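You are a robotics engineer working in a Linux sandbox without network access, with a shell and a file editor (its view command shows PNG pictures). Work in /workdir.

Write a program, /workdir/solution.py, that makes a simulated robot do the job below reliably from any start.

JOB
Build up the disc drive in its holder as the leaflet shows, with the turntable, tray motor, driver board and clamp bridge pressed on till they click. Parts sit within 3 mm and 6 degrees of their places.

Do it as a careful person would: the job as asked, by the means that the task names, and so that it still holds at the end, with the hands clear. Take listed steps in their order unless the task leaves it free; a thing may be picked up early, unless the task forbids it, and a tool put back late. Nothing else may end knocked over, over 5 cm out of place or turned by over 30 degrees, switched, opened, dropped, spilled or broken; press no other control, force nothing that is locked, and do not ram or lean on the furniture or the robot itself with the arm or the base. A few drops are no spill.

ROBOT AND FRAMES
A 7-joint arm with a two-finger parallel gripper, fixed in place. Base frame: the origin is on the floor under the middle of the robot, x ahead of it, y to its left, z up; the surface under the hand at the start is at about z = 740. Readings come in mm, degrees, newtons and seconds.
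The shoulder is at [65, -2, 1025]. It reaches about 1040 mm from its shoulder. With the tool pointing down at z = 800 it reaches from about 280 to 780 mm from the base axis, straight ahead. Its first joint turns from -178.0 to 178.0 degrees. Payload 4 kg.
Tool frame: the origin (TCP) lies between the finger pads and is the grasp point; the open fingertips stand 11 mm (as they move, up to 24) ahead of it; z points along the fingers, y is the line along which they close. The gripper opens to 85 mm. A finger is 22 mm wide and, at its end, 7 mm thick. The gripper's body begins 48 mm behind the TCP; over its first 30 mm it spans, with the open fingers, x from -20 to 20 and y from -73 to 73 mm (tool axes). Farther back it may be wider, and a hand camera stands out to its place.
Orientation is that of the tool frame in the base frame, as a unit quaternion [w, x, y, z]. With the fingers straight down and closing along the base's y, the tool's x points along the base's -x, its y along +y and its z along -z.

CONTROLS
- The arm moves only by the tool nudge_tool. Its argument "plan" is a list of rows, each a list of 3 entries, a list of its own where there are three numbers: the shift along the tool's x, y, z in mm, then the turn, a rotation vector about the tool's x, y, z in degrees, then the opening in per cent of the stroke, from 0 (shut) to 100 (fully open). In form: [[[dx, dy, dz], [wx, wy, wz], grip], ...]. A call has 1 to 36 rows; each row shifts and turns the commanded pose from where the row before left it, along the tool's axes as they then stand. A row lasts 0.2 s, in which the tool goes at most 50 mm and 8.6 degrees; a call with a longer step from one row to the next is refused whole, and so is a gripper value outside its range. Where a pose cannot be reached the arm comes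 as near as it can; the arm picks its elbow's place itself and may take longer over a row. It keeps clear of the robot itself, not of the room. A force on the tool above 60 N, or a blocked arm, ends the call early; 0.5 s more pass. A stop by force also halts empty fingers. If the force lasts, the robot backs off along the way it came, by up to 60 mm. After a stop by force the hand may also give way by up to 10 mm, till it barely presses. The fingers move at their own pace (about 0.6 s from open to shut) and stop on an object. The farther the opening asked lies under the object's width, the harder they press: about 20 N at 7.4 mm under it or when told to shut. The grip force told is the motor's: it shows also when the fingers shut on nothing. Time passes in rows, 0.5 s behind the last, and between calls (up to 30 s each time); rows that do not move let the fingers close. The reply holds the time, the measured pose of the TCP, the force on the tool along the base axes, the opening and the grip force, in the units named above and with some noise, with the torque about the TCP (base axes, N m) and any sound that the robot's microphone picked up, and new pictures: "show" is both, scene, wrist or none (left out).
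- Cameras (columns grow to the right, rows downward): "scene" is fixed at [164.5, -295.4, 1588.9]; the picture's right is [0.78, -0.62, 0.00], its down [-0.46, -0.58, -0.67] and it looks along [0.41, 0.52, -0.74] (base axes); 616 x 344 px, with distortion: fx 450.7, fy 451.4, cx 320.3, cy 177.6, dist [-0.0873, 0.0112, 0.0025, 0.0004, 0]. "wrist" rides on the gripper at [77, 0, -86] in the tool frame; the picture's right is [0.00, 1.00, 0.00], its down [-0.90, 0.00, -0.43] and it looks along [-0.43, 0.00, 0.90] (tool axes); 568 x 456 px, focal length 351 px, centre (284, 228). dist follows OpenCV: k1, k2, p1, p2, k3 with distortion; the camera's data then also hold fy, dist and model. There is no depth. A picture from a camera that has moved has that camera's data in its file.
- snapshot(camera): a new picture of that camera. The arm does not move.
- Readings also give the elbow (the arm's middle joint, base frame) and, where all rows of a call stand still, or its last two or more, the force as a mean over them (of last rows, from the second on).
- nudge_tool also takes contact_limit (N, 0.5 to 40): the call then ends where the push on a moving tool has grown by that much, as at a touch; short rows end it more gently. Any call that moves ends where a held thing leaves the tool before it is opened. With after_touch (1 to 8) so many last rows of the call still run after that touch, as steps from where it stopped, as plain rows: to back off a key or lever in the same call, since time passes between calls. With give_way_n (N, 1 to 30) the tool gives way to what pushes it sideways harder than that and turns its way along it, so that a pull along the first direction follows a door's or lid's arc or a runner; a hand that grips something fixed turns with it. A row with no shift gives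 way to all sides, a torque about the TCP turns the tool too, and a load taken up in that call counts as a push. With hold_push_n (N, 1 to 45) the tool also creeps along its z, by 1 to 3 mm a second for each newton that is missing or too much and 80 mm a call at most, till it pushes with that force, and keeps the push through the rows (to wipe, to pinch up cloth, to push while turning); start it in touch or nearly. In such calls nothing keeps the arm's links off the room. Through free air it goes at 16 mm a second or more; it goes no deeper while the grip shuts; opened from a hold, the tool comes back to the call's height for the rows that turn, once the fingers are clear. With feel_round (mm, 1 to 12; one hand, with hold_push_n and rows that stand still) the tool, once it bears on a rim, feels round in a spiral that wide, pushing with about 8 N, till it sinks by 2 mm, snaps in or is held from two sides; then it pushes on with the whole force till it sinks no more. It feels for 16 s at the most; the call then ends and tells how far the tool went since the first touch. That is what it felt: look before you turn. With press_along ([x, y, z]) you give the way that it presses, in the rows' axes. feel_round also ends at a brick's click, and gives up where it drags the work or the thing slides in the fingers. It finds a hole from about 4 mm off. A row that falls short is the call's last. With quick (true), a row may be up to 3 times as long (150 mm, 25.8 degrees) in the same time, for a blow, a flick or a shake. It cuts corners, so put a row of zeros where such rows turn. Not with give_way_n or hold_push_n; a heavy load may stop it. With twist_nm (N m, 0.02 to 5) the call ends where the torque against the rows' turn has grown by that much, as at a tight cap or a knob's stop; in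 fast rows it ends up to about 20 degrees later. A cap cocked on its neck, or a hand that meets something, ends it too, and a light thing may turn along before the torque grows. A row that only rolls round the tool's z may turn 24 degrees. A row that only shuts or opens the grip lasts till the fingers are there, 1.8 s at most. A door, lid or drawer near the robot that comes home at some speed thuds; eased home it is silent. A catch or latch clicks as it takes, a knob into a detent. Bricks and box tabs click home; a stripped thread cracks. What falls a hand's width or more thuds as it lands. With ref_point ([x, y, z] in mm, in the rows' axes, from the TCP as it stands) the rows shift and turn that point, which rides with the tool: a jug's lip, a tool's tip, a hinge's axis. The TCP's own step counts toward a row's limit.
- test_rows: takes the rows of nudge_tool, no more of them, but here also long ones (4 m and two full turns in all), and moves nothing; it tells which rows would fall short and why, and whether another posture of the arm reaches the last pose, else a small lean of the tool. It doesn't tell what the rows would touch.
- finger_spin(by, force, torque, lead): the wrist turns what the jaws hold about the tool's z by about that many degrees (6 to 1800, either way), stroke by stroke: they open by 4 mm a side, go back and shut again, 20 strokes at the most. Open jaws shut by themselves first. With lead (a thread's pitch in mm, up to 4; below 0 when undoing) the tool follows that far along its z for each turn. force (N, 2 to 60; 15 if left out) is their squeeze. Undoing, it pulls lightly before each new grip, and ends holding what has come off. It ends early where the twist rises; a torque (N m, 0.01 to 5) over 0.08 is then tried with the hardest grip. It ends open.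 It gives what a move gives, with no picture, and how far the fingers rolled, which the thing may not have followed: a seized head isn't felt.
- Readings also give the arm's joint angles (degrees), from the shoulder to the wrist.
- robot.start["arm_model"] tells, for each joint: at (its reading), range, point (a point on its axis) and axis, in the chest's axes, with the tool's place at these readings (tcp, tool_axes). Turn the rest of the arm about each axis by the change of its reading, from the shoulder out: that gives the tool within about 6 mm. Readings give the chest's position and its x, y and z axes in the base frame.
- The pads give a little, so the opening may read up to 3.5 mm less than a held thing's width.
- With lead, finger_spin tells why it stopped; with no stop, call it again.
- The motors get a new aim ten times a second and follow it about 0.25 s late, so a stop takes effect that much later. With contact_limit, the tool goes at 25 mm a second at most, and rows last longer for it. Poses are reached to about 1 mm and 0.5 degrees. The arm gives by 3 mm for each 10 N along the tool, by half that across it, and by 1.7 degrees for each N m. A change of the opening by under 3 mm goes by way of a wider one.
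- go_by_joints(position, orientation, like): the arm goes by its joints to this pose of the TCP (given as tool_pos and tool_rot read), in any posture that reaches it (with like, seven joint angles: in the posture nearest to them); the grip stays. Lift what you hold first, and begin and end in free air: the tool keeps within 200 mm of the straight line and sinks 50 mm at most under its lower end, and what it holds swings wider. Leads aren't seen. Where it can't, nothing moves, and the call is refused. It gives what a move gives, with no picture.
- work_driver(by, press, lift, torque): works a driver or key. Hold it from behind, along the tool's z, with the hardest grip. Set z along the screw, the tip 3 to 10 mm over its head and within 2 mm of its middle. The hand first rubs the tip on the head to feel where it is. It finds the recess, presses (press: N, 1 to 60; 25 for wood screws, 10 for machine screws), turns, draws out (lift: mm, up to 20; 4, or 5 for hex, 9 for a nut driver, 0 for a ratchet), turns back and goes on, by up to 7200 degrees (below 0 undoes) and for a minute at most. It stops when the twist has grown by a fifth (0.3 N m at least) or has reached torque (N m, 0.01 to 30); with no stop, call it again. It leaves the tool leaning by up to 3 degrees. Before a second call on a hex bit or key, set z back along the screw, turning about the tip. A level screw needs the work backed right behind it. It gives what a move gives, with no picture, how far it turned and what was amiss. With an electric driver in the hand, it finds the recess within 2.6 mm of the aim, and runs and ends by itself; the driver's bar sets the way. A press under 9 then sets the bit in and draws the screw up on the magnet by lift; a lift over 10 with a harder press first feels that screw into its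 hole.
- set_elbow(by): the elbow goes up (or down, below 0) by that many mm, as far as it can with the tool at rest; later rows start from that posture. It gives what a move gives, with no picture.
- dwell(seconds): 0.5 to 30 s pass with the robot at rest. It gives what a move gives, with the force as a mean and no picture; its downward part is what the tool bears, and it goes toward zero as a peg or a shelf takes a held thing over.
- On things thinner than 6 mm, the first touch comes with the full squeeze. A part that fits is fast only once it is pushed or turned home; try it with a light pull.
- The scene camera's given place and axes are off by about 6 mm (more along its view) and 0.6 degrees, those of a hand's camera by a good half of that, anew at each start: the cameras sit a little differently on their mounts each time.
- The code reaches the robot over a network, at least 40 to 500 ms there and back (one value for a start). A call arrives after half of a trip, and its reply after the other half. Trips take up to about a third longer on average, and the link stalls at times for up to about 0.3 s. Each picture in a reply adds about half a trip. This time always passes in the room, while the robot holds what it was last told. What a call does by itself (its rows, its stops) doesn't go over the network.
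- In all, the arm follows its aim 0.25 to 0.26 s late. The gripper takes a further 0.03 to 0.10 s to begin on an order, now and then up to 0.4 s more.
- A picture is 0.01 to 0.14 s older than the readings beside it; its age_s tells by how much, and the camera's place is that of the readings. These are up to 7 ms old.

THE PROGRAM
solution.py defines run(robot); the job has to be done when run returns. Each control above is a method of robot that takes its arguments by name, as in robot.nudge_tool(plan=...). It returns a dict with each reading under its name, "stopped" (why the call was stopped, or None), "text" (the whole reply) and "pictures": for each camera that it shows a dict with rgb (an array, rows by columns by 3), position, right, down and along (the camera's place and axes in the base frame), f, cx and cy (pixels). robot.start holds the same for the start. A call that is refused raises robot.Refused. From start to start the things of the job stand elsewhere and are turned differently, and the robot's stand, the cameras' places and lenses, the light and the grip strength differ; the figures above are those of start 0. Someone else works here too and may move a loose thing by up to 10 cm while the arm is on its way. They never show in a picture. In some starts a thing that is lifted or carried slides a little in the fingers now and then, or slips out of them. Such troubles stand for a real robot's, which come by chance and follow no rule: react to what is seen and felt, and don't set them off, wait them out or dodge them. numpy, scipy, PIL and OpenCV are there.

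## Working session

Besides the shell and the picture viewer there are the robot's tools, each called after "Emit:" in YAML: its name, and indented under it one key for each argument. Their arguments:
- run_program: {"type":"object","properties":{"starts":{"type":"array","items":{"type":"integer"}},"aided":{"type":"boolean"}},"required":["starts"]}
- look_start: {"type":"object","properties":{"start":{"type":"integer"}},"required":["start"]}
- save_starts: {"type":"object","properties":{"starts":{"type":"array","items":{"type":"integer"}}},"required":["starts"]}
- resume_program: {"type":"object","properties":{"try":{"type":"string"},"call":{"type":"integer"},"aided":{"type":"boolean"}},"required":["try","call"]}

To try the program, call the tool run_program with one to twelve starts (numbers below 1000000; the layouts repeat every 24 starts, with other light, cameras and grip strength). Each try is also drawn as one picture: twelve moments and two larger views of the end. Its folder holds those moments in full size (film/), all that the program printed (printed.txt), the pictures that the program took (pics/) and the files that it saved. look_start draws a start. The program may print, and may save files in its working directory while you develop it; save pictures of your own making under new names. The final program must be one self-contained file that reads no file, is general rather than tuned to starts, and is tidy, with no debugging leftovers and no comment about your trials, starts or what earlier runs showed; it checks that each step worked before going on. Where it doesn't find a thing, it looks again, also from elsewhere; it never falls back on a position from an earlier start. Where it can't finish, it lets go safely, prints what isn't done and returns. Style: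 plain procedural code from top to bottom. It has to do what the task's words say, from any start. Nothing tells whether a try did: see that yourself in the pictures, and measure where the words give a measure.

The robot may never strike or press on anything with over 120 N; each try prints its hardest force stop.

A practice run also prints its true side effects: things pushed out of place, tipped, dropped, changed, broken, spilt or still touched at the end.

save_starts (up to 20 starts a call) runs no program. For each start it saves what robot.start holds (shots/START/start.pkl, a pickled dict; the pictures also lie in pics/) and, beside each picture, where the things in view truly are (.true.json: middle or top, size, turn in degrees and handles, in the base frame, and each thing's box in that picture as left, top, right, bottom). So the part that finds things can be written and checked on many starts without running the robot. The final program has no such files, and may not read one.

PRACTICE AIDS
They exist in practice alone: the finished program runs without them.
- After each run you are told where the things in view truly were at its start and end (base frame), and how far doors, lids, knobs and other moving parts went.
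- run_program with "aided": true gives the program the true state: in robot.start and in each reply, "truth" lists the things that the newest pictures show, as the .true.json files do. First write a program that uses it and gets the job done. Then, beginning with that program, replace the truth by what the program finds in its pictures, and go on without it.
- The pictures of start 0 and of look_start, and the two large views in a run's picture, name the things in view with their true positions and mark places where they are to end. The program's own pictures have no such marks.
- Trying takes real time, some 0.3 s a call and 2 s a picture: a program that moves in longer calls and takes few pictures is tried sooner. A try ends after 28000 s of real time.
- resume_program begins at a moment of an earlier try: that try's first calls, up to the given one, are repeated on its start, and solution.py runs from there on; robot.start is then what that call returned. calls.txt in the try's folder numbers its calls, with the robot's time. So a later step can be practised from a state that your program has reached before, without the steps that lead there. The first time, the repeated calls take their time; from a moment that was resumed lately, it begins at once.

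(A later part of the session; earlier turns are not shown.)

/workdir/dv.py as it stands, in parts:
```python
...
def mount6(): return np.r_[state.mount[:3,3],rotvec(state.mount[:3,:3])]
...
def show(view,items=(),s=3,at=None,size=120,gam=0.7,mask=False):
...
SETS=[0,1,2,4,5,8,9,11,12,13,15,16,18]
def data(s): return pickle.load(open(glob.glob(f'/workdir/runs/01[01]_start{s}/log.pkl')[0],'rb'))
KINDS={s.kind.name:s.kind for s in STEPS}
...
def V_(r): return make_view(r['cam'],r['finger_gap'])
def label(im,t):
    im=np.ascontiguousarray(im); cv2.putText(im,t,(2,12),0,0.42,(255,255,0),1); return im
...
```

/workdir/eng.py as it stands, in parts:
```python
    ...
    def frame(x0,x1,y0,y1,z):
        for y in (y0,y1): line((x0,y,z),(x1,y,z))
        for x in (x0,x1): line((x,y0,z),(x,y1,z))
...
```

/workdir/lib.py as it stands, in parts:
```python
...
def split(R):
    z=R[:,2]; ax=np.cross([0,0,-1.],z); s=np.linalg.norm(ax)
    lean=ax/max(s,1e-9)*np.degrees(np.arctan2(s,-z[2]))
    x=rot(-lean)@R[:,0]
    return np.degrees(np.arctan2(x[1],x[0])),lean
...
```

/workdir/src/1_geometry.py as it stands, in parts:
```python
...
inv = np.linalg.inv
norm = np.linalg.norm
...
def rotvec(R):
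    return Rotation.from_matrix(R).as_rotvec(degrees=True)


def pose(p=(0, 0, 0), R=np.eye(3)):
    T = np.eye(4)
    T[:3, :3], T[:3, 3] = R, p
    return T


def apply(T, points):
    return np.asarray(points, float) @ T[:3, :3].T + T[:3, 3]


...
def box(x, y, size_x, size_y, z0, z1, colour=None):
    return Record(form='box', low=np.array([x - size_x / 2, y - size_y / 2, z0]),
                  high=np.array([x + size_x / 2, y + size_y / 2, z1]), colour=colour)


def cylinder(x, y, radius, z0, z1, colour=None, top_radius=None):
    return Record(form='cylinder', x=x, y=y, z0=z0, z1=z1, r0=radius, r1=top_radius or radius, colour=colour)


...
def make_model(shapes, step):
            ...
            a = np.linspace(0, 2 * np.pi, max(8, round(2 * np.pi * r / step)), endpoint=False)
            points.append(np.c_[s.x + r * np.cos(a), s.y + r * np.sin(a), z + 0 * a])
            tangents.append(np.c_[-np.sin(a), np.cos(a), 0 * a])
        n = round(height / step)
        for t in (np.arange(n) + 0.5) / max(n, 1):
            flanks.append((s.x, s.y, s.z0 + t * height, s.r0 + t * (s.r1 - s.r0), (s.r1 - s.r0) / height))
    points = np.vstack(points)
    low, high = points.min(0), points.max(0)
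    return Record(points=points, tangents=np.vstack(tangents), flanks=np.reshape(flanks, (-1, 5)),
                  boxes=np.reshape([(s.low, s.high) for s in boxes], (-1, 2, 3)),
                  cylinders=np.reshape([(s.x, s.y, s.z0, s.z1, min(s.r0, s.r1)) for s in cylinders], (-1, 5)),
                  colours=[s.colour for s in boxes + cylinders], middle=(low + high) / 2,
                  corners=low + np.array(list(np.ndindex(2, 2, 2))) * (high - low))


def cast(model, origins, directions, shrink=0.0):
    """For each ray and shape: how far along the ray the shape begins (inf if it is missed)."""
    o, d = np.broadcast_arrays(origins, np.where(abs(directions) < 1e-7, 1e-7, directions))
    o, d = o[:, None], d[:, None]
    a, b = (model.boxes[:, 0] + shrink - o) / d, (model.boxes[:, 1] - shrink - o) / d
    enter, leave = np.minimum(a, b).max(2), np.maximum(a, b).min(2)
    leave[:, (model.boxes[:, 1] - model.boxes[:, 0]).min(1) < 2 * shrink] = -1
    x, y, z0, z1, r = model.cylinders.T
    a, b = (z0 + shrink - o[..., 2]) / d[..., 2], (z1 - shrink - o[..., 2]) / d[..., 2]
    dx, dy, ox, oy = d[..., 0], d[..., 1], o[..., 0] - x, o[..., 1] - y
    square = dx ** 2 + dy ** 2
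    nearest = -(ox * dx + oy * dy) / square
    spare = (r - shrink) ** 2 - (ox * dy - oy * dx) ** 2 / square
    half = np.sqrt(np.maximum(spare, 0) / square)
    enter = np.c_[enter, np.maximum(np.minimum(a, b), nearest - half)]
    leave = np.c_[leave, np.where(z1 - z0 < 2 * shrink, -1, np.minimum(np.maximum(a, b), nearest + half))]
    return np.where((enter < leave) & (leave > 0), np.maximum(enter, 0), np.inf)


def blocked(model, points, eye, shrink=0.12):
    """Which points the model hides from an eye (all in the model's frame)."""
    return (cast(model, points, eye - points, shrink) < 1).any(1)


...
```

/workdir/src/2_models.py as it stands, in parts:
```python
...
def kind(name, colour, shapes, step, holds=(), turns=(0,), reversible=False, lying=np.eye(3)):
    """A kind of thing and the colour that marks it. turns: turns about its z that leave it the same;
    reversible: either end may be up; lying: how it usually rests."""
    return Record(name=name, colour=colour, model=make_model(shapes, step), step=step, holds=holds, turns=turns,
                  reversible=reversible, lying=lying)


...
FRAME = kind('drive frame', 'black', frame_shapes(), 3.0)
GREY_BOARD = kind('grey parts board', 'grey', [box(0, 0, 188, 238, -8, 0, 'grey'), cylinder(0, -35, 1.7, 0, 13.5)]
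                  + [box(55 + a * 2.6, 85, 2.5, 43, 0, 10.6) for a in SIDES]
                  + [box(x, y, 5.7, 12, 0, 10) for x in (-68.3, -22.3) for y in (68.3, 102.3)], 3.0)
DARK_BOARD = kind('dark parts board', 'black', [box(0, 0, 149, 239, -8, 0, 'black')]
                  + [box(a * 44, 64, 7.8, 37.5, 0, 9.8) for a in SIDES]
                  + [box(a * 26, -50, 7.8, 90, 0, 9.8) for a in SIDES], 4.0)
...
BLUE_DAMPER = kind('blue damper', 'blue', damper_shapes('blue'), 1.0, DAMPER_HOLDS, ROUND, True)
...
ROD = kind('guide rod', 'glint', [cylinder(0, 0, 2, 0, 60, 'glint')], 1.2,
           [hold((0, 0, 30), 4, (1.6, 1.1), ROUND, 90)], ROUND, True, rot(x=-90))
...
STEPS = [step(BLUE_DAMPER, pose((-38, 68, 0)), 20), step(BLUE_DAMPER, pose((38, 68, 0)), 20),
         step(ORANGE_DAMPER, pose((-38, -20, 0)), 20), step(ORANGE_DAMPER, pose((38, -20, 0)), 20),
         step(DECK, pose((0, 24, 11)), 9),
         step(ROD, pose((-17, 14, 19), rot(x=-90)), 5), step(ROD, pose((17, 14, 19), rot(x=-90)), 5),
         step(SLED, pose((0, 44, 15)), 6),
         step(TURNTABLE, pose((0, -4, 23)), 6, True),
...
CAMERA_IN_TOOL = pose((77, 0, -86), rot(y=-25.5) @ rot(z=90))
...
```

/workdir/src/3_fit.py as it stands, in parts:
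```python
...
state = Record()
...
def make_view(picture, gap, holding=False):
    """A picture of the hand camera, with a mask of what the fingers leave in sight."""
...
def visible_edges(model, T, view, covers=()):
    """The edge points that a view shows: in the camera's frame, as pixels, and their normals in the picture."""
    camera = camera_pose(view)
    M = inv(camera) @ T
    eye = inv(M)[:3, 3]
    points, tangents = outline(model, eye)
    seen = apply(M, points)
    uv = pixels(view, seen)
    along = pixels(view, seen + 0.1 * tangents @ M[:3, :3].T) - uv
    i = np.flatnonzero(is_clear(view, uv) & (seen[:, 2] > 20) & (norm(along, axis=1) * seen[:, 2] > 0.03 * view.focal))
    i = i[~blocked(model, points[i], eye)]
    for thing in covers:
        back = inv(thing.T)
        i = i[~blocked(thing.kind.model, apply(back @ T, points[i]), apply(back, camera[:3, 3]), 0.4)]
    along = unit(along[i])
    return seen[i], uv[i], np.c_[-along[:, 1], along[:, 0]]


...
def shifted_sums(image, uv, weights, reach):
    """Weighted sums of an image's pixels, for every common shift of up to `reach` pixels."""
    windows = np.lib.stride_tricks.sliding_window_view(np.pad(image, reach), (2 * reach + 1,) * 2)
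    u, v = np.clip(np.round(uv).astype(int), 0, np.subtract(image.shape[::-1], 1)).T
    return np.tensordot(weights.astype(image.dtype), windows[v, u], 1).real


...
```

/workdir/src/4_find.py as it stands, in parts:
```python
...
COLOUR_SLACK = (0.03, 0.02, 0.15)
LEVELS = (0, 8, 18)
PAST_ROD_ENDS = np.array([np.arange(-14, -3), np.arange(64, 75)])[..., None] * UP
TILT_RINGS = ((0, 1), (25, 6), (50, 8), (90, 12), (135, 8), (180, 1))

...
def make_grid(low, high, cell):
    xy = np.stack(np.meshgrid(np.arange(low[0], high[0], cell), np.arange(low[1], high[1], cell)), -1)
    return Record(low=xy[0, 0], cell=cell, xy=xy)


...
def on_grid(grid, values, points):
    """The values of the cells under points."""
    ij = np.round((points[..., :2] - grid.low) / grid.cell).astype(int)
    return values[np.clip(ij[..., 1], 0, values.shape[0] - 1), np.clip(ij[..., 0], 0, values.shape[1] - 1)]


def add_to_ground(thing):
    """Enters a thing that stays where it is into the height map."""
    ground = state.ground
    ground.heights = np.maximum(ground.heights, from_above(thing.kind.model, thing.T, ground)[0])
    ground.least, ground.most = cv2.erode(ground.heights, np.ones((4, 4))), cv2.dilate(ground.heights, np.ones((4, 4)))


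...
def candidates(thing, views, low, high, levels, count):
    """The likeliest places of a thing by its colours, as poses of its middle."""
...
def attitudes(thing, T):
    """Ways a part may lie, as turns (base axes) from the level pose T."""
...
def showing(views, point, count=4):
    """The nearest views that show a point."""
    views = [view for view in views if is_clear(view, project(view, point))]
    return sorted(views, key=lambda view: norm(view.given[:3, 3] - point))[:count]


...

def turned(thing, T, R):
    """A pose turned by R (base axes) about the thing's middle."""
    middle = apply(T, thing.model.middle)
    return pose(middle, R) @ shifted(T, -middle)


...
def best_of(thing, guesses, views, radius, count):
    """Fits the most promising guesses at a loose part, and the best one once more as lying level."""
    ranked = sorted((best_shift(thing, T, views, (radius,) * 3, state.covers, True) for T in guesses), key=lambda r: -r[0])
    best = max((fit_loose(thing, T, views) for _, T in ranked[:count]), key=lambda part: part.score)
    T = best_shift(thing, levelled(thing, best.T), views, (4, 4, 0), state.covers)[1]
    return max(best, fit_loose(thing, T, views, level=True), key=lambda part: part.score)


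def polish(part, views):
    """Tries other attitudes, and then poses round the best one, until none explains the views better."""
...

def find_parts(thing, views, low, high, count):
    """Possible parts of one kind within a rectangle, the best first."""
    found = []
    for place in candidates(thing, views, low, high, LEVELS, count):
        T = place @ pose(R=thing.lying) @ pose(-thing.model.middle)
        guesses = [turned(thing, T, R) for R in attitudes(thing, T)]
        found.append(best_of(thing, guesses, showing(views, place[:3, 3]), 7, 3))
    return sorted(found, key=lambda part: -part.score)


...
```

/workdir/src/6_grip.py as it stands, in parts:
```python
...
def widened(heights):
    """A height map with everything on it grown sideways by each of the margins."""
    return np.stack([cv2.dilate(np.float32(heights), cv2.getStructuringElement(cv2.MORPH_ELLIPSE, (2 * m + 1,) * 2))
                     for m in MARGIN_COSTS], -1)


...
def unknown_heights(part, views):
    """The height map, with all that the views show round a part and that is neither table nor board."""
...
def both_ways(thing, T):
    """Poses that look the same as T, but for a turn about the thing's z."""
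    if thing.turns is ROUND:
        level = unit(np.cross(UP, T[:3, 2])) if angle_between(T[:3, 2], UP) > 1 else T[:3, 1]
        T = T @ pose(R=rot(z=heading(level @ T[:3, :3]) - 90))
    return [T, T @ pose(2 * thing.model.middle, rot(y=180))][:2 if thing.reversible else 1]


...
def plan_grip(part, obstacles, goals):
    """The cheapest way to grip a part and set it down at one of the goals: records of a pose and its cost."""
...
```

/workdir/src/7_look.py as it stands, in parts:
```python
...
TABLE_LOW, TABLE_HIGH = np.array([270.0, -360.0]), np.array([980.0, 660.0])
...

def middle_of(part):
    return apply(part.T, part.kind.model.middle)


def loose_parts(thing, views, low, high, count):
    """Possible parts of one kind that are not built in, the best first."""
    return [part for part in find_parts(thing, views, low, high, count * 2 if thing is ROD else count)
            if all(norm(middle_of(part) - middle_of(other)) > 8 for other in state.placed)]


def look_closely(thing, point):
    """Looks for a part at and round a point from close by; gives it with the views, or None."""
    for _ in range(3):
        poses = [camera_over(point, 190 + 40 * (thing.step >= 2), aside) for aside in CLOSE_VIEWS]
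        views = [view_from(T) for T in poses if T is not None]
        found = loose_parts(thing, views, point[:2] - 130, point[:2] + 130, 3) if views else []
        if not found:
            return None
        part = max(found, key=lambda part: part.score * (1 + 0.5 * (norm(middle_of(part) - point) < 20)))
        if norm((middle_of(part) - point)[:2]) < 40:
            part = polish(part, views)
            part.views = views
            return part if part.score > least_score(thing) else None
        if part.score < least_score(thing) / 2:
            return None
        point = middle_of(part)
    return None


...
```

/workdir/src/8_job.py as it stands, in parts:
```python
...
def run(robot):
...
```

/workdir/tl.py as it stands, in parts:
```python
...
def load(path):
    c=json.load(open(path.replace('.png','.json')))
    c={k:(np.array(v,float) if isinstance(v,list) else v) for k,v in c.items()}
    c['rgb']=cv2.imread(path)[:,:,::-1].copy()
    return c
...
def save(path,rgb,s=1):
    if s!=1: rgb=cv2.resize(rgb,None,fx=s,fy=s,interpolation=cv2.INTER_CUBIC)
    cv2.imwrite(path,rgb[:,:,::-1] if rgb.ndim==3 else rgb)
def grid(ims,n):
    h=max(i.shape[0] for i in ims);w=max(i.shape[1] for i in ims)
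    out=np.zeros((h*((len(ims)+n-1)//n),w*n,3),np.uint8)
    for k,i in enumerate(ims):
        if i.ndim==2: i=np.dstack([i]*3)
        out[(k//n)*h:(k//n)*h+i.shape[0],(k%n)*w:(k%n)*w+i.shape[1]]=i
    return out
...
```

View /workdir/v/a.png

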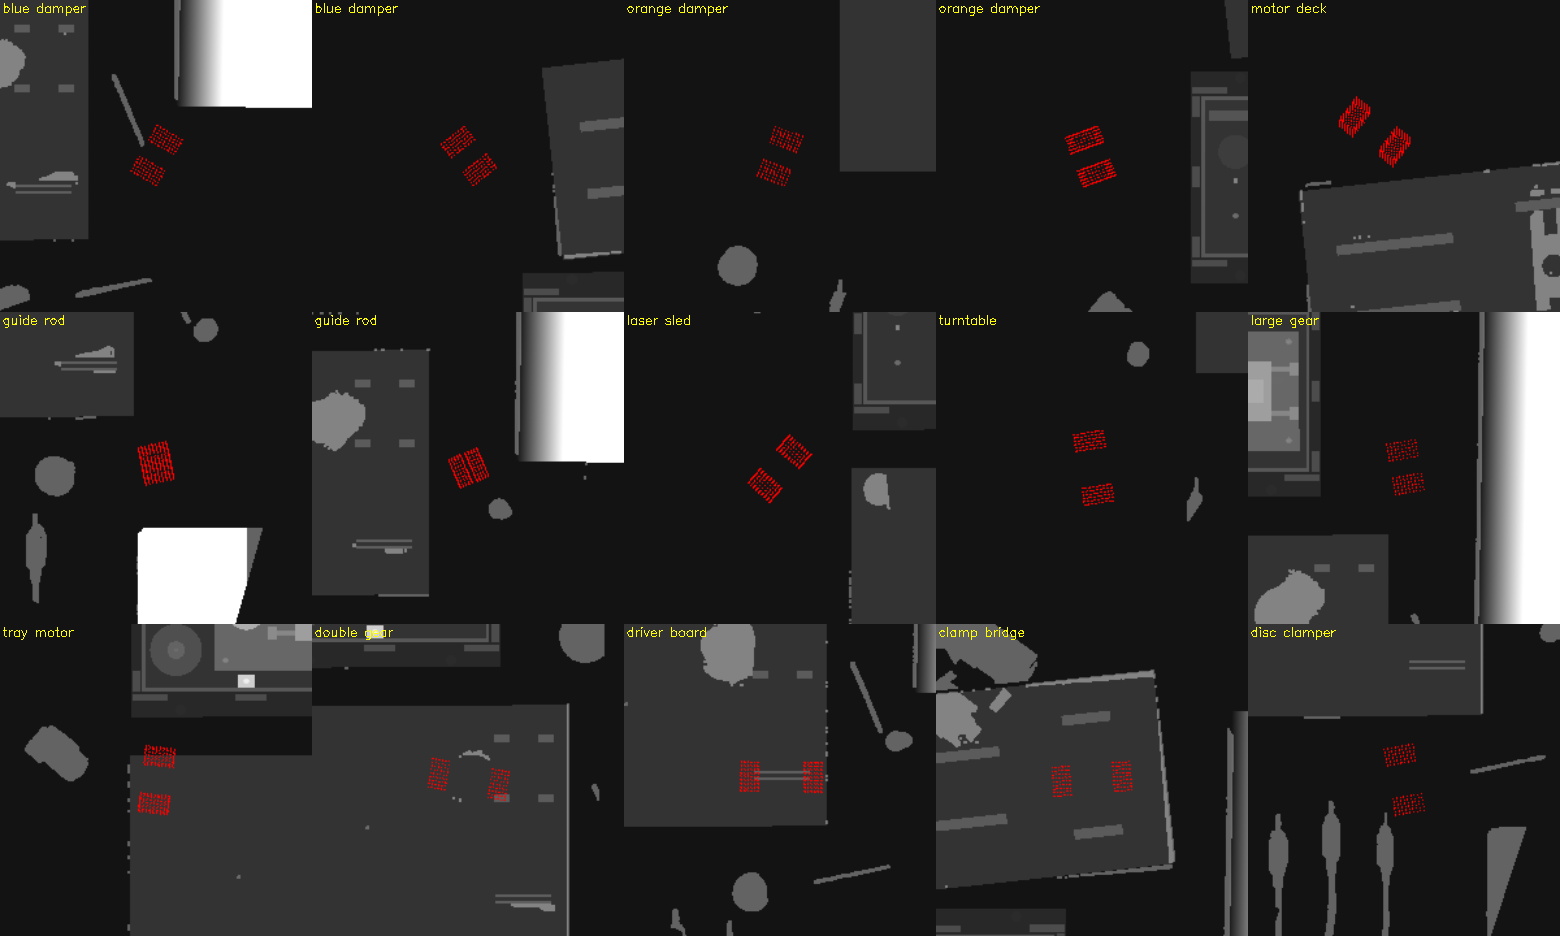

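Emit:
run_program:
  starts: [12]

```text
start 12: the program ran to its end; ended at 560 s after 193 calls; force stops 0; side effects: none; picture: runs/013_start12/film.png
truly, at the start (base frame, mm): orange damper middle [403.0, 167.0, 745.0], turned 129.0 degrees; orange damper middle [431.0, -136.0, 745.0], turned 29.0 degrees; blue damper middle [437.0, 322.0, 745.0], turned 115.0 degrees; blue damper middle [768.0, -84.0, 745.0], turned -175.0 degrees; motor deck middle [574.0, 417.0, 759.0], turned -127.0 degrees; guide rod middle [744.0, -50.0, 742.0], turned -157.0 degrees; guide rod middle [733.0, -187.0, 742.0], turned 102.0 degrees; laser sled middle [422.0, 39.0, 748.0], turned 139.0 degrees; large gear middle [728.0, 92.0, 746.0], turned 71.0 degrees; double gear middle [638.0, -18.0, 757.0], turned 57.0 degrees; disc clamper middle [655.0, -198.0, 749.0], turned 50.0 degrees; turntable middle [398.0, -222.0, 746.0], turned -77.0 degrees; tray motor middle [497.0, 21.0, 757.0], turned -75.0 degrees; driver board middle [680.0, -112.0, 762.0], turned -90.0 degrees; clamp bridge middle [683.0, 332.0, 762.0], turned -85.0 degrees; parts board middle [595.0, -55.0, 751.0], turned -90.0 degrees
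truly, at the end (base frame, mm): motor deck middle [593.0, 150.0, 768.0], turned -89.0 degrees; guide rod middle [738.0, -52.0, 742.0], turned 24.0 degrees; guide rod middle [733.0, -187.0, 742.0], turned 102.0 degrees; laser sled middle [422.0, 39.0, 748.0], turned 139.0 degrees; large gear middle [728.0, 92.0, 746.0], turned 71.0 degrees; double gear middle [638.0, -18.0, 757.0], turned 57.0 degrees; disc clamper middle [655.0, -198.0, 749.0], turned 50.0 degrees; turntable middle [398.0, -222.0, 746.0], turned -77.0 degrees; tray motor middle [497.0, 21.0, 757.0], turned -75.0 degrees; driver board middle [680.0, -112.0, 762.0], turned -90.0 degrees; clamp bridge middle [683.0, 332.0, 762.0], turned -85.0 degrees; parts board middle [595.0, -55.0, 751.0], turned -90.0 degrees; blue plug middle [639.0, -248.0, 746.0], turned 90.0 degrees; disc drive leaflet middle [879.0, 167.0, 873.0], turned -91.0 degrees; orange plug middle [598.0, -240.0, 746.0], turned 90.0 degrees; drive frame middle [570.0, 150.0, 770.0], turned -90.0 degrees
hifted(T, UP * (step.entry + 12)), rest=1, picture=True)
    ~~~~~~^^^^^^^^^^^^^^^^^^^^^^^^^^^^^^^^^^^^^^^^^^^^^^^^^^^^^^^^^^
  File "solution.py", line 900, in travel
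    raise Trouble('the arm did not get to ' + str(goal[:3, 3].round()))
<run_path>.Trouble: the arm did not get to [613. 167. 806.]

/workdir/runs/013_start12 True 2
```

```bash
cd /workdir; cat runs/013_start12/say.txt; tail -5 runs/013_start12/calls.txt | cut -c1-400
```

```text
79/29 frame [569.27 150.05 747.86] -89.99 2
117/58 blue damper 0.84 [767.06 -83.84 745.32] cost 3.01 14.60 6 (-29.85 [-0. -0.  0.]) (0.01 [ 0.01  0.01 -0.  ])
135/58 before grip 0.48
149/58 down True [-0.44 -0.04  0.25]
151/58 shut 14.20 35.60 [-0.9, 0.2, -0.4]
153/59 in hand 14.20 0.13 0.17 [-0.33  0.5  -0.05] [ 0.07 -0.78 -0.01]
156/59 in hand 14.20 0.10 0.19 [-1.07  0.27 -0.14] [ 0.05 -0.38 -0.01]
165/59 lowered False [ 0.86  0.03 15.01] [-0.3  0.2  0.9] stopped in row 5: the force on the tool changed by as much as was asked; the commanded pose now lies on the row's line, as far along as the tool got
167/59 pushed 6 [ 0.96 -0.27 -0.99] [-3.7 -1.5  6.9] []
194/92 blue damper 0.80 [436.03 321.37 745.32] cost 2.56 14.60 6 (40.43 [ 0. -0.  0.]) (0.01 [ 0.01  0.01 -0.  ])
215/92 before grip 0.45
229/92 down True [-0.17 -0.13 -0.45]
231/92 shut 14.20 35.40 [0.0, 0.3, -0.8]
233/93 in hand 14.20 0.28 0.31 [-0.22  0.13 -0.02] [ 0.03 -0.79 -0.  ]
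236/93 in hand 14.20 0.21 0.28 [-0.35  0.23 -0.06] [ 0.02 -0.47 -0.  ]
245/93 lowered False [ 0.46  0.43 16.53] [-0.3  0.7  0.4] stopped in row 5: the force on the tool changed by as much as was asked; the commanded pose now lies on the row's line, as far along as the tool got
248/93 pushed 6 [-0.34 -0.07 -1.07] [-0.3  0.9  2.1] []
274/123 orange damper 0.69 [ 430.4  -136.74  745.32] cost 3.30 14.60 6 (-20.34 [-2.78 -7.5   0.  ]) (70.01 [ 7.53 -2.72  0.  ])
289/123 before grip 0.32
304/123 down True [-0.13 -0.39  0.54]
305/123 shut 14.90 36.10 [0.4, 0.8, -0.2]
308/123 in hand 14.90 0.14 0.16 [-0.24  0.41 -0.03] [-0.02 -0.39 -0.01]
312/123 in hand 14.90 0.36 0.40 [ 0.04 -0.26  0.02] [-0.03  0.02 -0.  ]
317/123 lowered False [-0.31 -1.14 -0.41] [ 1.9  0.9 -0.3] stopped in row 9: the force on the tool changed by as much as was asked; the commanded pose now lies on the row's line, as far along as the tool got
319/123 pushed 6 [-0.11 -0.94 -0.61] [0.4 0.2 7.3] []
343/155 orange damper 0.73 [402.01 166.49 745.32] cost 1.31 14.60 6 (29.57 [-0.  0.  0.]) (-49.99 [ 0.01  0.01 -0.  ])
363/155 before grip 0.51
377/155 down True [ 0.51  0.39 -0.05]
379/155 shut 14.70 35.90 [0.2, 0.2, 0.5]
381/156 in hand 14.70 0.20 0.26 [-0.43  0.04 -0.05] [-0.08 -0.82 -0.  ]
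385/156 in hand 14.70 0.07 0.10 [-0.48  0.64 -0.13] [-0.09 -0.59 -0.01]
394/156 lowered False [-0.21 -0.69 17.3 ] [-1.2  0.9  0.3] stopped in row 3: the force on the tool changed by as much as was asked; the commanded pose now lies on the row's line, as far along as the tool got
396/156 pushed 6 [ 0.29 -0.09  8.3 ] [-0.9  4.6  2.7] []
434/210 motor deck 0.73 [573.2  416.33 758.17] cost 0.76 26 6 (53.07 [-7.87 -0.64  0.  ]) (90.01 [ 0.01  0.01 -0.  ])
465/210 before grip 0.62
480/211 down True [ 0.33  0.34 -0.14]
482/211 shut 25.80 36.20 [0.8, -0.6, -0.3]
484/211 in hand 25.80 0.16 0.22 [-0.43 -0.11  0.16] [-1.04  0.88 -0.46]
488/211 in hand 25.80 0.19 0.31 [-0.89 -0.19  0.33] [-0.61  1.7  -0.25]
496/211 lowered False [0.12 0.21 1.51] [-1.7 -0.3  1.7] stopped in row 6: the force on the tool changed by as much as was asked; the commanded pose now lies on the row's line, as far along as the tool got
499/211 pushed 6 [0.32 0.31 1.41] [-1.1  0.   6.6] []
528/241 guide rod 0.37 [743.84 -50.02 741.76] cost 0.16 4 6 (-65.65 [ 0.  0. -0.]) (0.01 [-0.    0.01  0.  ])
543/241 before grip 0.33
554/242 down True [0.04 0.18 0.09]
556/242 shut 3.90 32.30 [0.9, 1.4, 2.1]
559/242 in hand 0.00 0.00 0.01 [-0.03  0.45 -0.03] [0.   0.16 0.63]
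Traceback (most recent call last):
  File "solution.py", line 1282, in run
    _run(robot)
    ~~~~^^^^^^^
  File "solution.py", line 1256, in run
    install(step)
    ~~~~~~~^^^^^^
  File "solution.py", line 1240, in install
    place(step, grip)
    ~~~~~^^^^^^^^^^^^
  File "solution.py", line 1215, in place
    travel(shifted(T, UP * (step.entry + 12)), rest=1, picture=True)
    ~~~~~~^^^^^^^^^^^^^^^^^^^^^^^^^^^^^^^^^^^^^^^^^^^^^^^^^^^^^^^^^^
  File "solution.py", line 900, in travel
    raise Trouble('the arm did not get to ' + str(goal[:3, 3].round()))
<run_path>.Trouble: the arm did not get to [613. 167. 806.]
189 554.3 s nudge_tool
190 556.2 s nudge_tool
191 557.5 s nudge_tool
192 558.7 s nudge_tool
193 559.9 s nudge_tool
```

View /workdir/runs/013_start12/film.png

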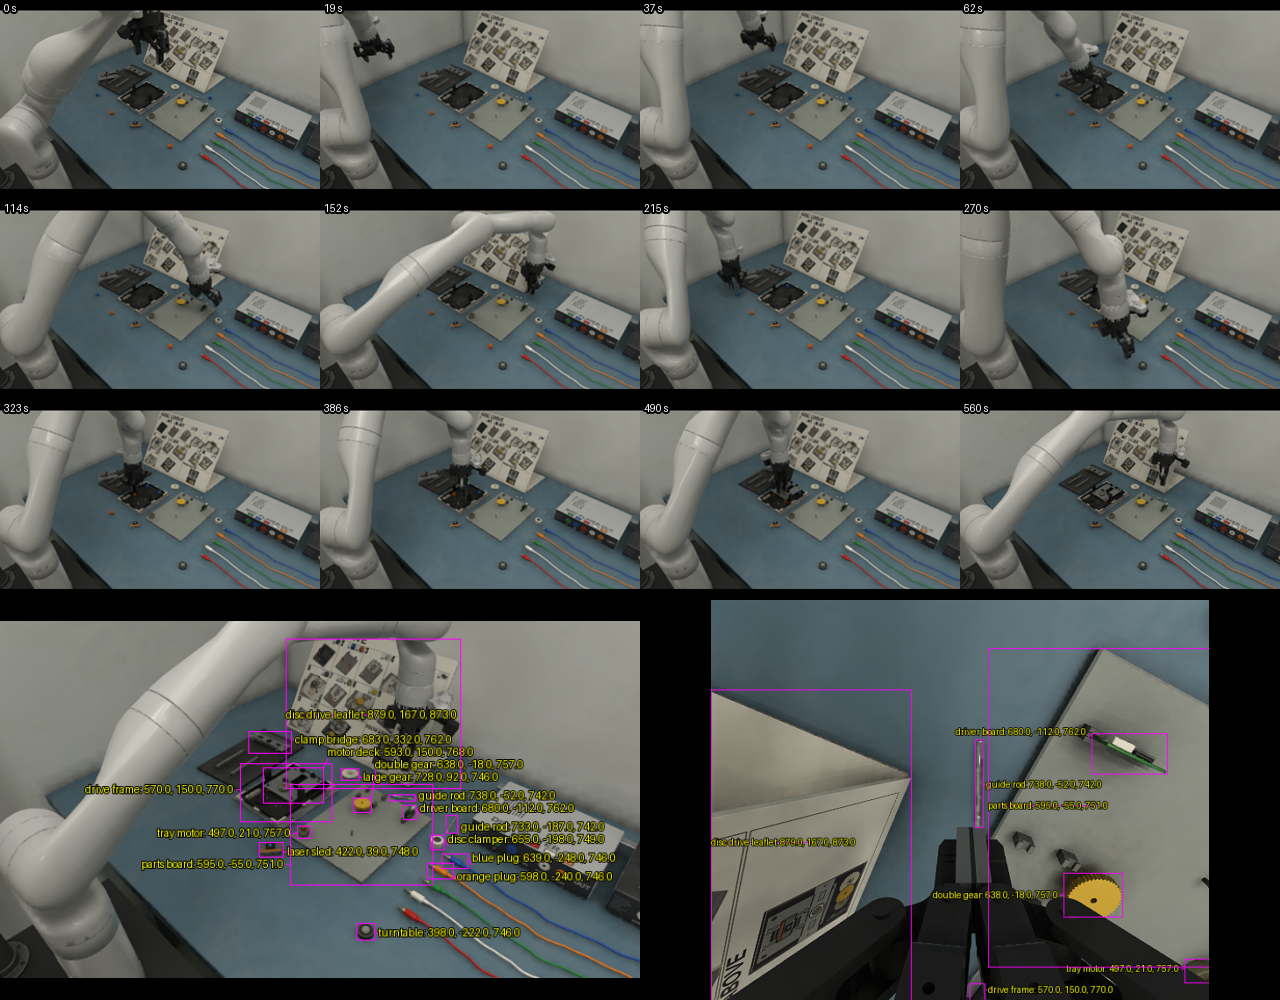

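```bash
cd /workdir; cat >> dv.py <<'E'
def runlog(r):
    L,S=pickle.load(open(glob.glob(f'/workdir/runs/{r}*/log.pkl')[0],'rb'))
    state.offset,state.mount,state.table_z,state.table_shade=S['offset'],S['mount'],S['table_z'],S['shade']; state.hand_margin=4
    state.frame=Record(kind=FRAME,T=S['frame']); state.boards=[Record(kind=GREY_BOARD if 'grey' in n else DARK_BOARD,T=T) for n,T in S['boards']]
    state.ground=make_grid((170,-460),(1130,810),1.0); state.ground.heights=np.full(state.ground.xy.shape[:2],state.table_z)
    for t in [state.frame]+state.boards: add_to_ground(t)
    state.covers=[state.frame]+state.boards[:1]; state.placed=[]
    return L
E
cat > t7.py <<'E'
from dv import *
L=runlog(sys.argv[1]); ims=[]; print(mount6(),state.offset)
for i,r in enumerate(L):
    if r['tag'] in sys.argv[2].split(',') and 'cam' in r:
        v=make_view(r['cam'],r['finger_gap'],True)
        items=[(KINDS[r['kind']].model,r['tool']@r['grip'])] if 'grip' in r else []
        ims.append(label(show(v,items,s=2.6,at=apply(r['tool'],[0,0,22]),size=100,gam=0.55),'%d %s'%(i,r['tag'])))
a,b=map(int,sys.argv[3:5]) if len(sys.argv)>3 else (0,24)
save('v/a.png',grid(ims[a:b],6))
E
python t7.py 013 hand,lowered,released; python - <<'E'
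import pickle
L,S=pickle.load(open('/workdir/runs/013_start12/log.pkl','rb'))
print(L[-1]['text'])
E
```

```text
[-4.01  2.7  -1.53  0.02 -0.12  0.11] [-0.23  0.2   0.25]
time: 558.7
tool_pos: [745.4, -50.8, 834.6]
tool_rot: [0.0, 0.839, -0.544, 0.0]
force: [0.1, -0.3, -0.6]
moment: [0.0, -0.02, -0.02]
finger_gap: 0.0
finger_force: 29.3
joint angles: [3.1, 65.1, 26.8, 38.0, -24.5, 80.4, -52.6]
elbow: [440.8, 12.1, 1200.4]
joints allow a turn about the tool's z of: [130.0, -240.0]
chest position: [-0.1, -0.1, 1024.9]
chest axes: [[1.0, 0.0, 0.0], [0.0, 1.0, 0.0], [0.0, 0.0, 1.0]]
```

View /workdir/v/a.png

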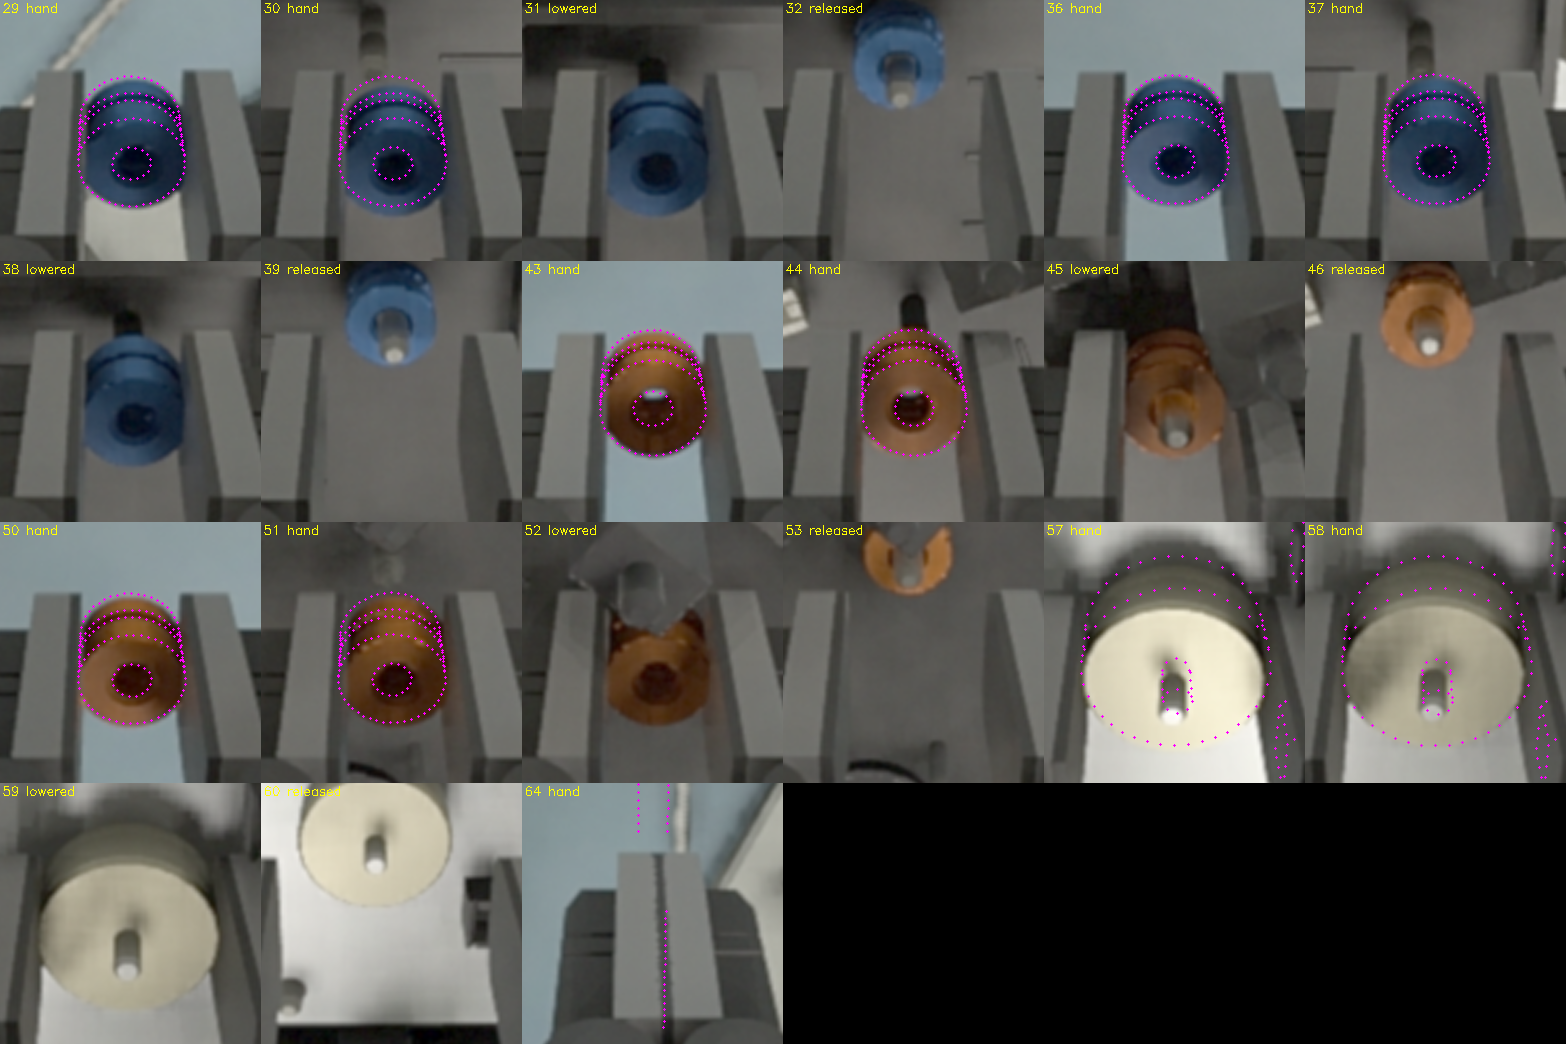

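```bash
cd /workdir; export OMP_NUM_THREADS=1 OPENBLAS_NUM_THREADS=1; python - <<'E'
from dv import *
def tool(r):
    w,x,y,z=r['tool_rot']; return pose(r['tool_pos'],Rotation.from_quat([x,y,z,w]).as_matrix())
def reg(L):
    A=[];b=[];dr=[]
    for r in L:
        if 'cam' not in r: continue
        T=tool(r); c=r['cam']
        A.append(np.c_[T[:3,:3],np.eye(3)]); b.append(np.array(c['position'])-T[:3,3])
        u,_,vt=np.linalg.svd(np.array([c['right'],c['down'],c['along']]).T)
        dr.append(rotvec(T[:3,:3].T@u@vt@CAMERA_IN_TOOL[:3,:3].T))
    A=np.vstack(A);b=np.concatenate(b);x=np.linalg.lstsq(A,b,rcond=None)[0]
    print(x,(A@x-b).std().round(2),np.mean(dr,0),np.std(dr,0))
L=runlog('013'); reg(L)
for s in SETS: reg(data(s)[0])
print(L[0]['cam'].keys(),L[0]['cam']['position'],L[0]['cam']['right'])
E
```

```text
[ 76.83   0.01 -86.01  -0.69  -0.13   0.  ] 0.18 [ 0.04 -0.   -0.03] [0.05 0.05 0.04]
[ 76.81  -0.04 -86.38   0.61  -0.46  -0.32] 0.17 [-0.01 -0.09 -0.02] [0.07 0.06 0.05]
[ 76.7    0.06 -85.88   0.49   0.87   0.16] 0.15 [-0.  0.  0.] [0.04 0.05 0.04]
[ 76.86  -0.   -86.34  -0.62   0.27  -0.32] 0.16 [ 0.04 -0.05  0.06] [0.06 0.06 0.04]
[ 76.75   0.03 -85.8    0.47   0.86   0.21] 0.19 [-0.01  0.04 -0.02] [0.05 0.05 0.05]
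[ 76.75   0.01 -86.02   0.69   0.79   0.03] 0.15 [0.   0.03 0.06] [0.04 0.04 0.06]
[ 76.79  -0.07 -86.26  -0.22   0.64  -0.18] 0.15 [ 0.02  0.05 -0.01] [0.05 0.05 0.04]
[ 76.93  -0.03 -86.26   0.85  -0.32  -0.27] 0.15 [0.02 0.03 0.05] [0.06 0.05 0.04]
[ 76.86   0.03 -86.26  -0.1   -0.8   -0.25] 0.16 [ 0.03  0.   -0.05] [0.05 0.04 0.05]
[ 76.75   0.09 -86.15  -0.6   -0.03  -0.07] 0.17 [ 0.04 -0.01 -0.02] [0.06 0.06 0.04]
[ 76.76  -0.04 -86.4    0.31  -0.64  -0.31] 0.16 [-0.08 -0.01  0.07] [0.06 0.05 0.04]
[ 76.82  -0.05 -86.14   0.81   0.36  -0.12] 0.17 [-0.01 -0.03  0.05] [0.05 0.04 0.05]
[ 76.78  -0.02 -86.12  -0.62  -0.57  -0.13] 0.18 [-0.06  0.03  0.03] [0.06 0.06 0.05]
[ 76.85   0.02 -86.13   0.74   0.14  -0.19] 0.18 [ 0.05 -0.02  0.01] [0.05 0.05 0.05]
dict_keys(['position', 'right', 'down', 'along', 'f', 'cx', 'cy', 'age_s', 'rgb']) [ 395.3 -196.6 1059.7] [-0.51 -0.86  0.  ]
```

```bash
cd /workdir; export OMP_NUM_THREADS=1 OPENBLAS_NUM_THREADS=1; cat > t8.py <<'E'
from dv import *
import cProfile,pstats
L=runlog('013'); V=[V_(r) for r in L[:20]]; W=[V_(r) for r in L[26:29]]
def go():
    t=time.time()
    for K in (BLUE_DAMPER,):
        P=loose_parts(K,V,TABLE_LOW,TABLE_HIGH,4); print(time.time()-t,[(round(p.score,2),middle_of(p)) for p in P])
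        c=middle_of(max(P[:2],key=lambda p:p.T[0,3]))
        P=loose_parts(K,W,c[:2]-130,c[:2]+130,3); print(time.time()-t,[(round(p.score,2),middle_of(p)) for p in P])
        p=polish(P[0],W); print(time.time()-t,p.score)
        H=unknown_heights(p,W); print(time.time()-t)
        g=plan_grip(p,widened(H),[Record(T=T,cost=0) for T in both_ways(K,state.frame.T@STEPS[0].seat)]); print(time.time()-t)
cProfile.run('go()','v/prof'); pstats.Stats('v/prof').sort_stats('tottime').print_stats(22)
E
python t8.py | cut -c1-170
```

```text
15.276302099227905 [(np.float64(0.8), array([767.29, -83.54, 745.32])), (np.float64(0.73), array([436.06, 321.29, 745.32])), (np.float64(0.72), array([435.98, 321.36, 745
23.298671007156372 [(np.float64(0.84), array([767.06, -83.84, 745.32])), (np.float64(0.84), array([767.06, -83.83, 745.32])), (np.float64(0.83), array([767.06, -83.84, 74
27.865038871765137 0.8362350722433816
28.24033212661743
32.347776889801025
Mon Dec 21 18:17:07 2026    v/prof

         2761970 function calls (2753786 primitive calls) in 32.348 seconds

   Ordered by: internal time
   List reduced from 340 to 22 due to restriction <22>

   ncalls  tottime  percall  cumtime  percall filename:lineno(function)
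     7972    6.669    0.001   12.000    0.002 /workdir/src/1_geometry.py:121(cast)
    75976    4.882    0.000    4.882    0.000 {method 'reduce' of 'numpy.ufunc' objects}
     1782    1.556    0.001    2.452    0.001 /workdir/src/4_find.py:85(on_grid)
     2415    0.555    0.000    3.996    0.002 /workdir/src/3_fit.py:111(shifted_sums)
    17799    0.555    0.000    0.575    0.000 /workdir/src/1_geometry.py:35(apply)
      156    0.513    0.003    0.513    0.003 {warpPerspective}
     1984    0.479    0.000    1.406    0.001 /workdir/src/4_find.py:34(colour_map)
     1693    0.441    0.000    7.210    0.004 /workdir/src/3_fit.py:75(visible_edges)
      266    0.430    0.002    2.466    0.009 /workdir/src/4_find.py:98(resting)
     1693    0.356    0.000    0.823    0.000 /workdir/src/1_geometry.py:145(outline)
    37759    0.350    0.000    0.350    0.000 {method 'astype' of 'numpy.ndarray' objects}
      888    0.348    0.000    1.034    0.001 /workdir/src/3_fit.py:93(find_edges)
    10162    0.309    0.000    0.309    0.000 {method 'round' of 'numpy.ndarray' objects}
      231    0.295    0.001   19.047    0.082 /workdir/src/4_find.py:198(best_shift)
    33478    0.294    0.000    0.889    0.000 /workdir/src/1_geometry.py:43(unit)
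      953    0.292    0.000    9.510    0.010 /workdir/src/4_find.py:171(colour_samples)
```

```bash
cd /workdir; export OMP_NUM_THREADS=1 OPENBLAS_NUM_THREADS=1; python - <<'E'
def edit(p,*pairs):
    s=open(p).read()
    for a,b in zip(pairs[::2],pairs[1::2]):
        assert a in s,(p,a[:60])
        s=s.replace(a,b)
    open(p,'w').write(s)
open('ed.py','w').write('''def edit(p,*pairs):
    p='/workdir/'+p; s=open(p).read()
    for a,b in zip(pairs[::2],pairs[1::2]):
        assert a in s,(p,a[:60])
        s=s.replace(a,b)
    open(p,'w').write(s)
def redef(p,name,text):
    """replaces the top-level def `name` (with decorators kept) by text"""
    import re
    p='/workdir/'+p; s=open(p).read()
    i=s.index('def '+name+'('); m=re.search(r'\\n\\n\\n(?=\\S)|\\n*\\Z',s[i:])
    open(p,'w').write(s[:i]+text.strip('\\n')+s[i+m.start():] if text.strip() else s[:i]+s[i+m.end():])
''')
from ed import *
redef('src/1_geometry.py','cast','''
def cast(model, origins, directions, shrink=0.0):
    """For each ray and shape: how far along the ray the shape begins (inf if it is missed)."""
    o = np.float32(origins).reshape(-1, 3).T
    d = np.float32(np.where(abs(directions) < 1e-7, 1e-7, directions)).reshape(-1, 3).T
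    low, high = model.lows + np.float32(shrink), model.highs - np.float32(shrink)
    enter, leave = np.float32(0), np.where((low < high).all(0), np.float32(np.inf), np.float32(-1))
    for axis in range(3):
        a, b = (low[axis] - o[axis]) / d[axis], (high[axis] - o[axis]) / d[axis]
        enter, leave = np.maximum(enter, np.minimum(a, b)), np.minimum(leave, np.maximum(a, b))
    low, high = low[:, model.round], high[:, model.round]
    x, y = (low[:2] + high[:2]) / 2 - o[:2, None]
    square = d[0] ** 2 + d[1] ** 2
    nearest = (x * d[0] + y * d[1]) / square
    half = np.sqrt(np.maximum((high[0] - low[0]) ** 2 / 4 - (x * d[1] - y * d[0]) ** 2 / square, 0) / square)
    enter[model.round] = np.maximum(enter[model.round], nearest - half)
    leave[model.round] = np.minimum(leave[model.round], nearest + half)
    return np.where(enter < leave, enter, np.inf).T
''')
edit('src/1_geometry.py','''    return Record(points=points, tangents=np.vstack(tangents), flanks=np.reshape(flanks, (-1, 5)),
                  boxes=np.reshape([(s.low, s.high) for s in boxes], (-1, 2, 3)),
                  cylinders=np.reshape([(s.x, s.y, s.z0, s.z1, min(s.r0, s.r1)) for s in cylinders], (-1, 5)),
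''','''    lows, highs = np.float32([(s.low, s.high) for s in boxes + cylinders]).transpose(1, 2, 0)[..., None]
    return Record(points=points, tangents=np.vstack(tangents), flanks=np.reshape(flanks, (-1, 5)),
                  lows=lows, highs=highs, round=slice(len(boxes), None),
''','''    return Record(form='cylinder', x=x, y=y, z0=z0, z1=z1, r0=radius, r1=top_radius or radius, colour=colour)''',
'''    bounds = box(x, y, *[2 * (top_radius or radius)] * 2, z0, z1)
    return Record(form='cylinder', x=x, y=y, z0=z0, z1=z1, r0=radius, r1=top_radius or radius, colour=colour,
                  low=bounds.low, high=bounds.high)''',
'''def blocked(''','''def may_hide(thing, points, eye):
    """Whether a thing's bounding box comes between some of the points and an eye."""
    back, corners = inv(thing.T), thing.kind.model.corners
    points, eye = apply(back, points), apply(back, eye)
    a, b = (corners[[0, -1], None] - points) / (eye - points + 1e-9)
    return (np.maximum(np.minimum(a, b).max(1), 0) < np.maximum(a, b).min(1)).any()


def blocked(''')
edit('src/3_fit.py','''    for thing in covers:
        back = inv(thing.T)
        i = i[~blocked(thing.kind.model, apply(back @ T, points[i]), apply(back, camera[:3, 3]), 0.4)]''',
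'''    for thing in covers:
        if may_hide(thing, apply(T, points[::7]), camera[:3, 3]):
            back = inv(thing.T)
            i = i[~blocked(thing.kind.model, apply(back @ T, points[i]), apply(back, camera[:3, 3]), 0.4)]''',
'''    for thing in covers:
        other = cast(thing.kind.model, apply(inv(thing.T), eye), directions @ thing.T[:3, :3], 0.4).min(1)
        shown &= (nearest <= other) | (nearest == np.inf)''','''    for thing in covers:
        if may_hide(thing, apply(T, model.points[::7]), eye):
            other = cast(thing.kind.model, apply(inv(thing.T), eye), directions @ thing.T[:3, :3], 0.4).min(1)
            shown &= (nearest <= other) | (nearest == np.inf)''',
'''    windows = np.lib.stride_tricks.sliding_window_view(np.pad(image, reach), (2 * reach + 1,) * 2)
    u, v = np.clip(np.round(uv).astype(int), 0, np.subtract(image.shape[::-1], 1)).T
    return np.tensordot(weights.astype(image.dtype), windows[v, u], 1).real''',
'''    u, v = np.clip(np.round(uv).astype(int) - reach, 0, np.subtract(image.shape[::-1], 1)).T
    if min(u.min(initial=1), v.min(initial=1), len(image) - 2 * reach - v.max(initial=0),
           len(image.T) - 2 * reach - u.max(initial=0)) <= 0:
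        image = np.pad(image, reach)
        u, v = np.round(uv).astype(int).clip(0, np.subtract(image.shape[::-1], 2 * reach + 1)).T
    windows = np.lib.stride_tricks.sliding_window_view(image, (2 * reach + 1,) * 2)
    return np.tensordot(weights.astype(image.dtype), windows[v, u], 1).real''')
edit('src/4_find.py','''    ij = np.round((points[..., :2] - grid.low) / grid.cell).astype(int)
    return values[np.clip(ij[..., 1], 0, values.shape[0] - 1), np.clip(ij[..., 0], 0, values.shape[1] - 1)]''',
'''    i, j = (((points[..., k] - grid.low[k]) / grid.cell + 0.5).astype(int) for k in (0, 1))
    return values.reshape(-1, *values.shape[2:]).take(j * values.shape[1] + i, 0, mode='clip')''')
redef('src/4_find.py','find_parts','''
def find_parts(thing, views, low, high, count, taken=()):
    """Possible parts of one kind within a rectangle and away from the points taken, the best first."""
    found = []
    for place in candidates(thing, views, low, high, LEVELS, count):
        T = place @ pose(R=thing.lying) @ pose(-thing.model.middle)
        near = showing(views, place[:3, 3])
        turns = attitudes(thing, T)
        for tried in ([R for R in turns if R[2, 2] > 0.999], turns):
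            part = best_of(thing, [turned(thing, T, R) for R in tried], near, 7, 3)
            if all(norm(middle_of(part) - point) > 8 for point in taken):
                if part.score > CONVINCING:
                    return [part]
                taken = [*taken, middle_of(part)] if tried is turns else taken
                found += [part] * (tried is turns)
    return sorted(found, key=lambda part: -part.score)
''')
edit('src/4_find.py','''def turned(thing''','''def middle_of(part):
    return apply(part.T, part.kind.model.middle)


def turned(thing''','LEVELS = (0, 8, 18)\n','LEVELS = (0, 8, 18)\nCONVINCING = 0.65\n')
redef('src/7_look.py','middle_of','')
redef('src/7_look.py','loose_parts','''
def loose_parts(thing, views, low, high, count):
    """Possible parts of one kind that are not built in, the best first."""
    return find_parts(thing, views, low, high, count * 2 if thing is ROD else count, [middle_of(p) for p in state.placed])
''')
edit('src/7_look.py','part = polish(part, views)','part = part if part.score > CONVINCING else polish(part, views)')
E
sed -i 's/p=polish(P\[0\],W);/p=P[0];/; s/max(P\[:2\],key=lambda p:p.T\[0,3\])/max(P[:2],key=lambda p:p.T[0,3]); c=np.array([767,-84,745.])/; s/c=middle_of(max/c=(max/; s/p.T\[0,3\]); c=np.array(\[767,-84,745.\]))/p.T[0,3])); c=np.array([767,-84,745.])/' t8.py; python t8.py | cut -c1-170
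```

```text
2.133512496948242 [(np.float64(0.72), array([435.98, 321.36, 745.32]))]
2.5727486610412598 [(np.float64(0.84), array([767.05, -83.83, 745.32]))]
2.5732944011688232 0.8358949367429169
2.935974359512329
6.977932691574097
Mon Dec 21 18:18:02 2026    v/prof

         951163 function calls (943544 primitive calls) in 6.978 seconds

   Ordered by: internal time
   List reduced from 325 to 22 due to restriction <22>

   ncalls  tottime  percall  cumtime  percall filename:lineno(function)
      156    0.607    0.004    0.607    0.004 {warpPerspective}
    35026    0.550    0.000    0.550    0.000 {method 'reduce' of 'numpy.ufunc' objects}
      134    0.519    0.004    1.408    0.011 /workdir/src/4_find.py:35(colour_map)
    31859    0.274    0.000    0.827    0.000 /workdir/src/1_geometry.py:43(unit)
     9666    0.198    0.000    0.198    0.000 {Rodrigues}
       23    0.198    0.009    0.333    0.014 /workdir/src/4_find.py:22(shades)
    11378    0.192    0.000    0.995    0.000 /workdir/src/1_geometry.py:55(angle_between)
     2412    0.164    0.000    0.167    0.000 /workdir/src/1_geometry.py:35(apply)
     1240    0.162    0.000    0.531    0.000 /workdir/src/6_grip.py:34(crowding)
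     3192    0.141    0.000    1.601    0.001 /workdir/src/5_motion.py:33(reachable)
       12    0.128    0.011    0.128    0.011 {dilate}
     3955    0.115    0.000    1.469    0.000 /workdir/src/5_motion.py:18(split_turn)
     1279    0.100    0.000    0.100    0.000 {method 'take' of 'numpy.ndarray' objects}
        6    0.078    0.013    0.078    0.013 {filter2D}
      160    0.075    0.000    0.080    0.001 /workdir/src/1_geometry.py:123(cast)
    12186    0.072    0.000    0.072    0.000 {method 'astype' of 'numpy.ndarray' objects}
```

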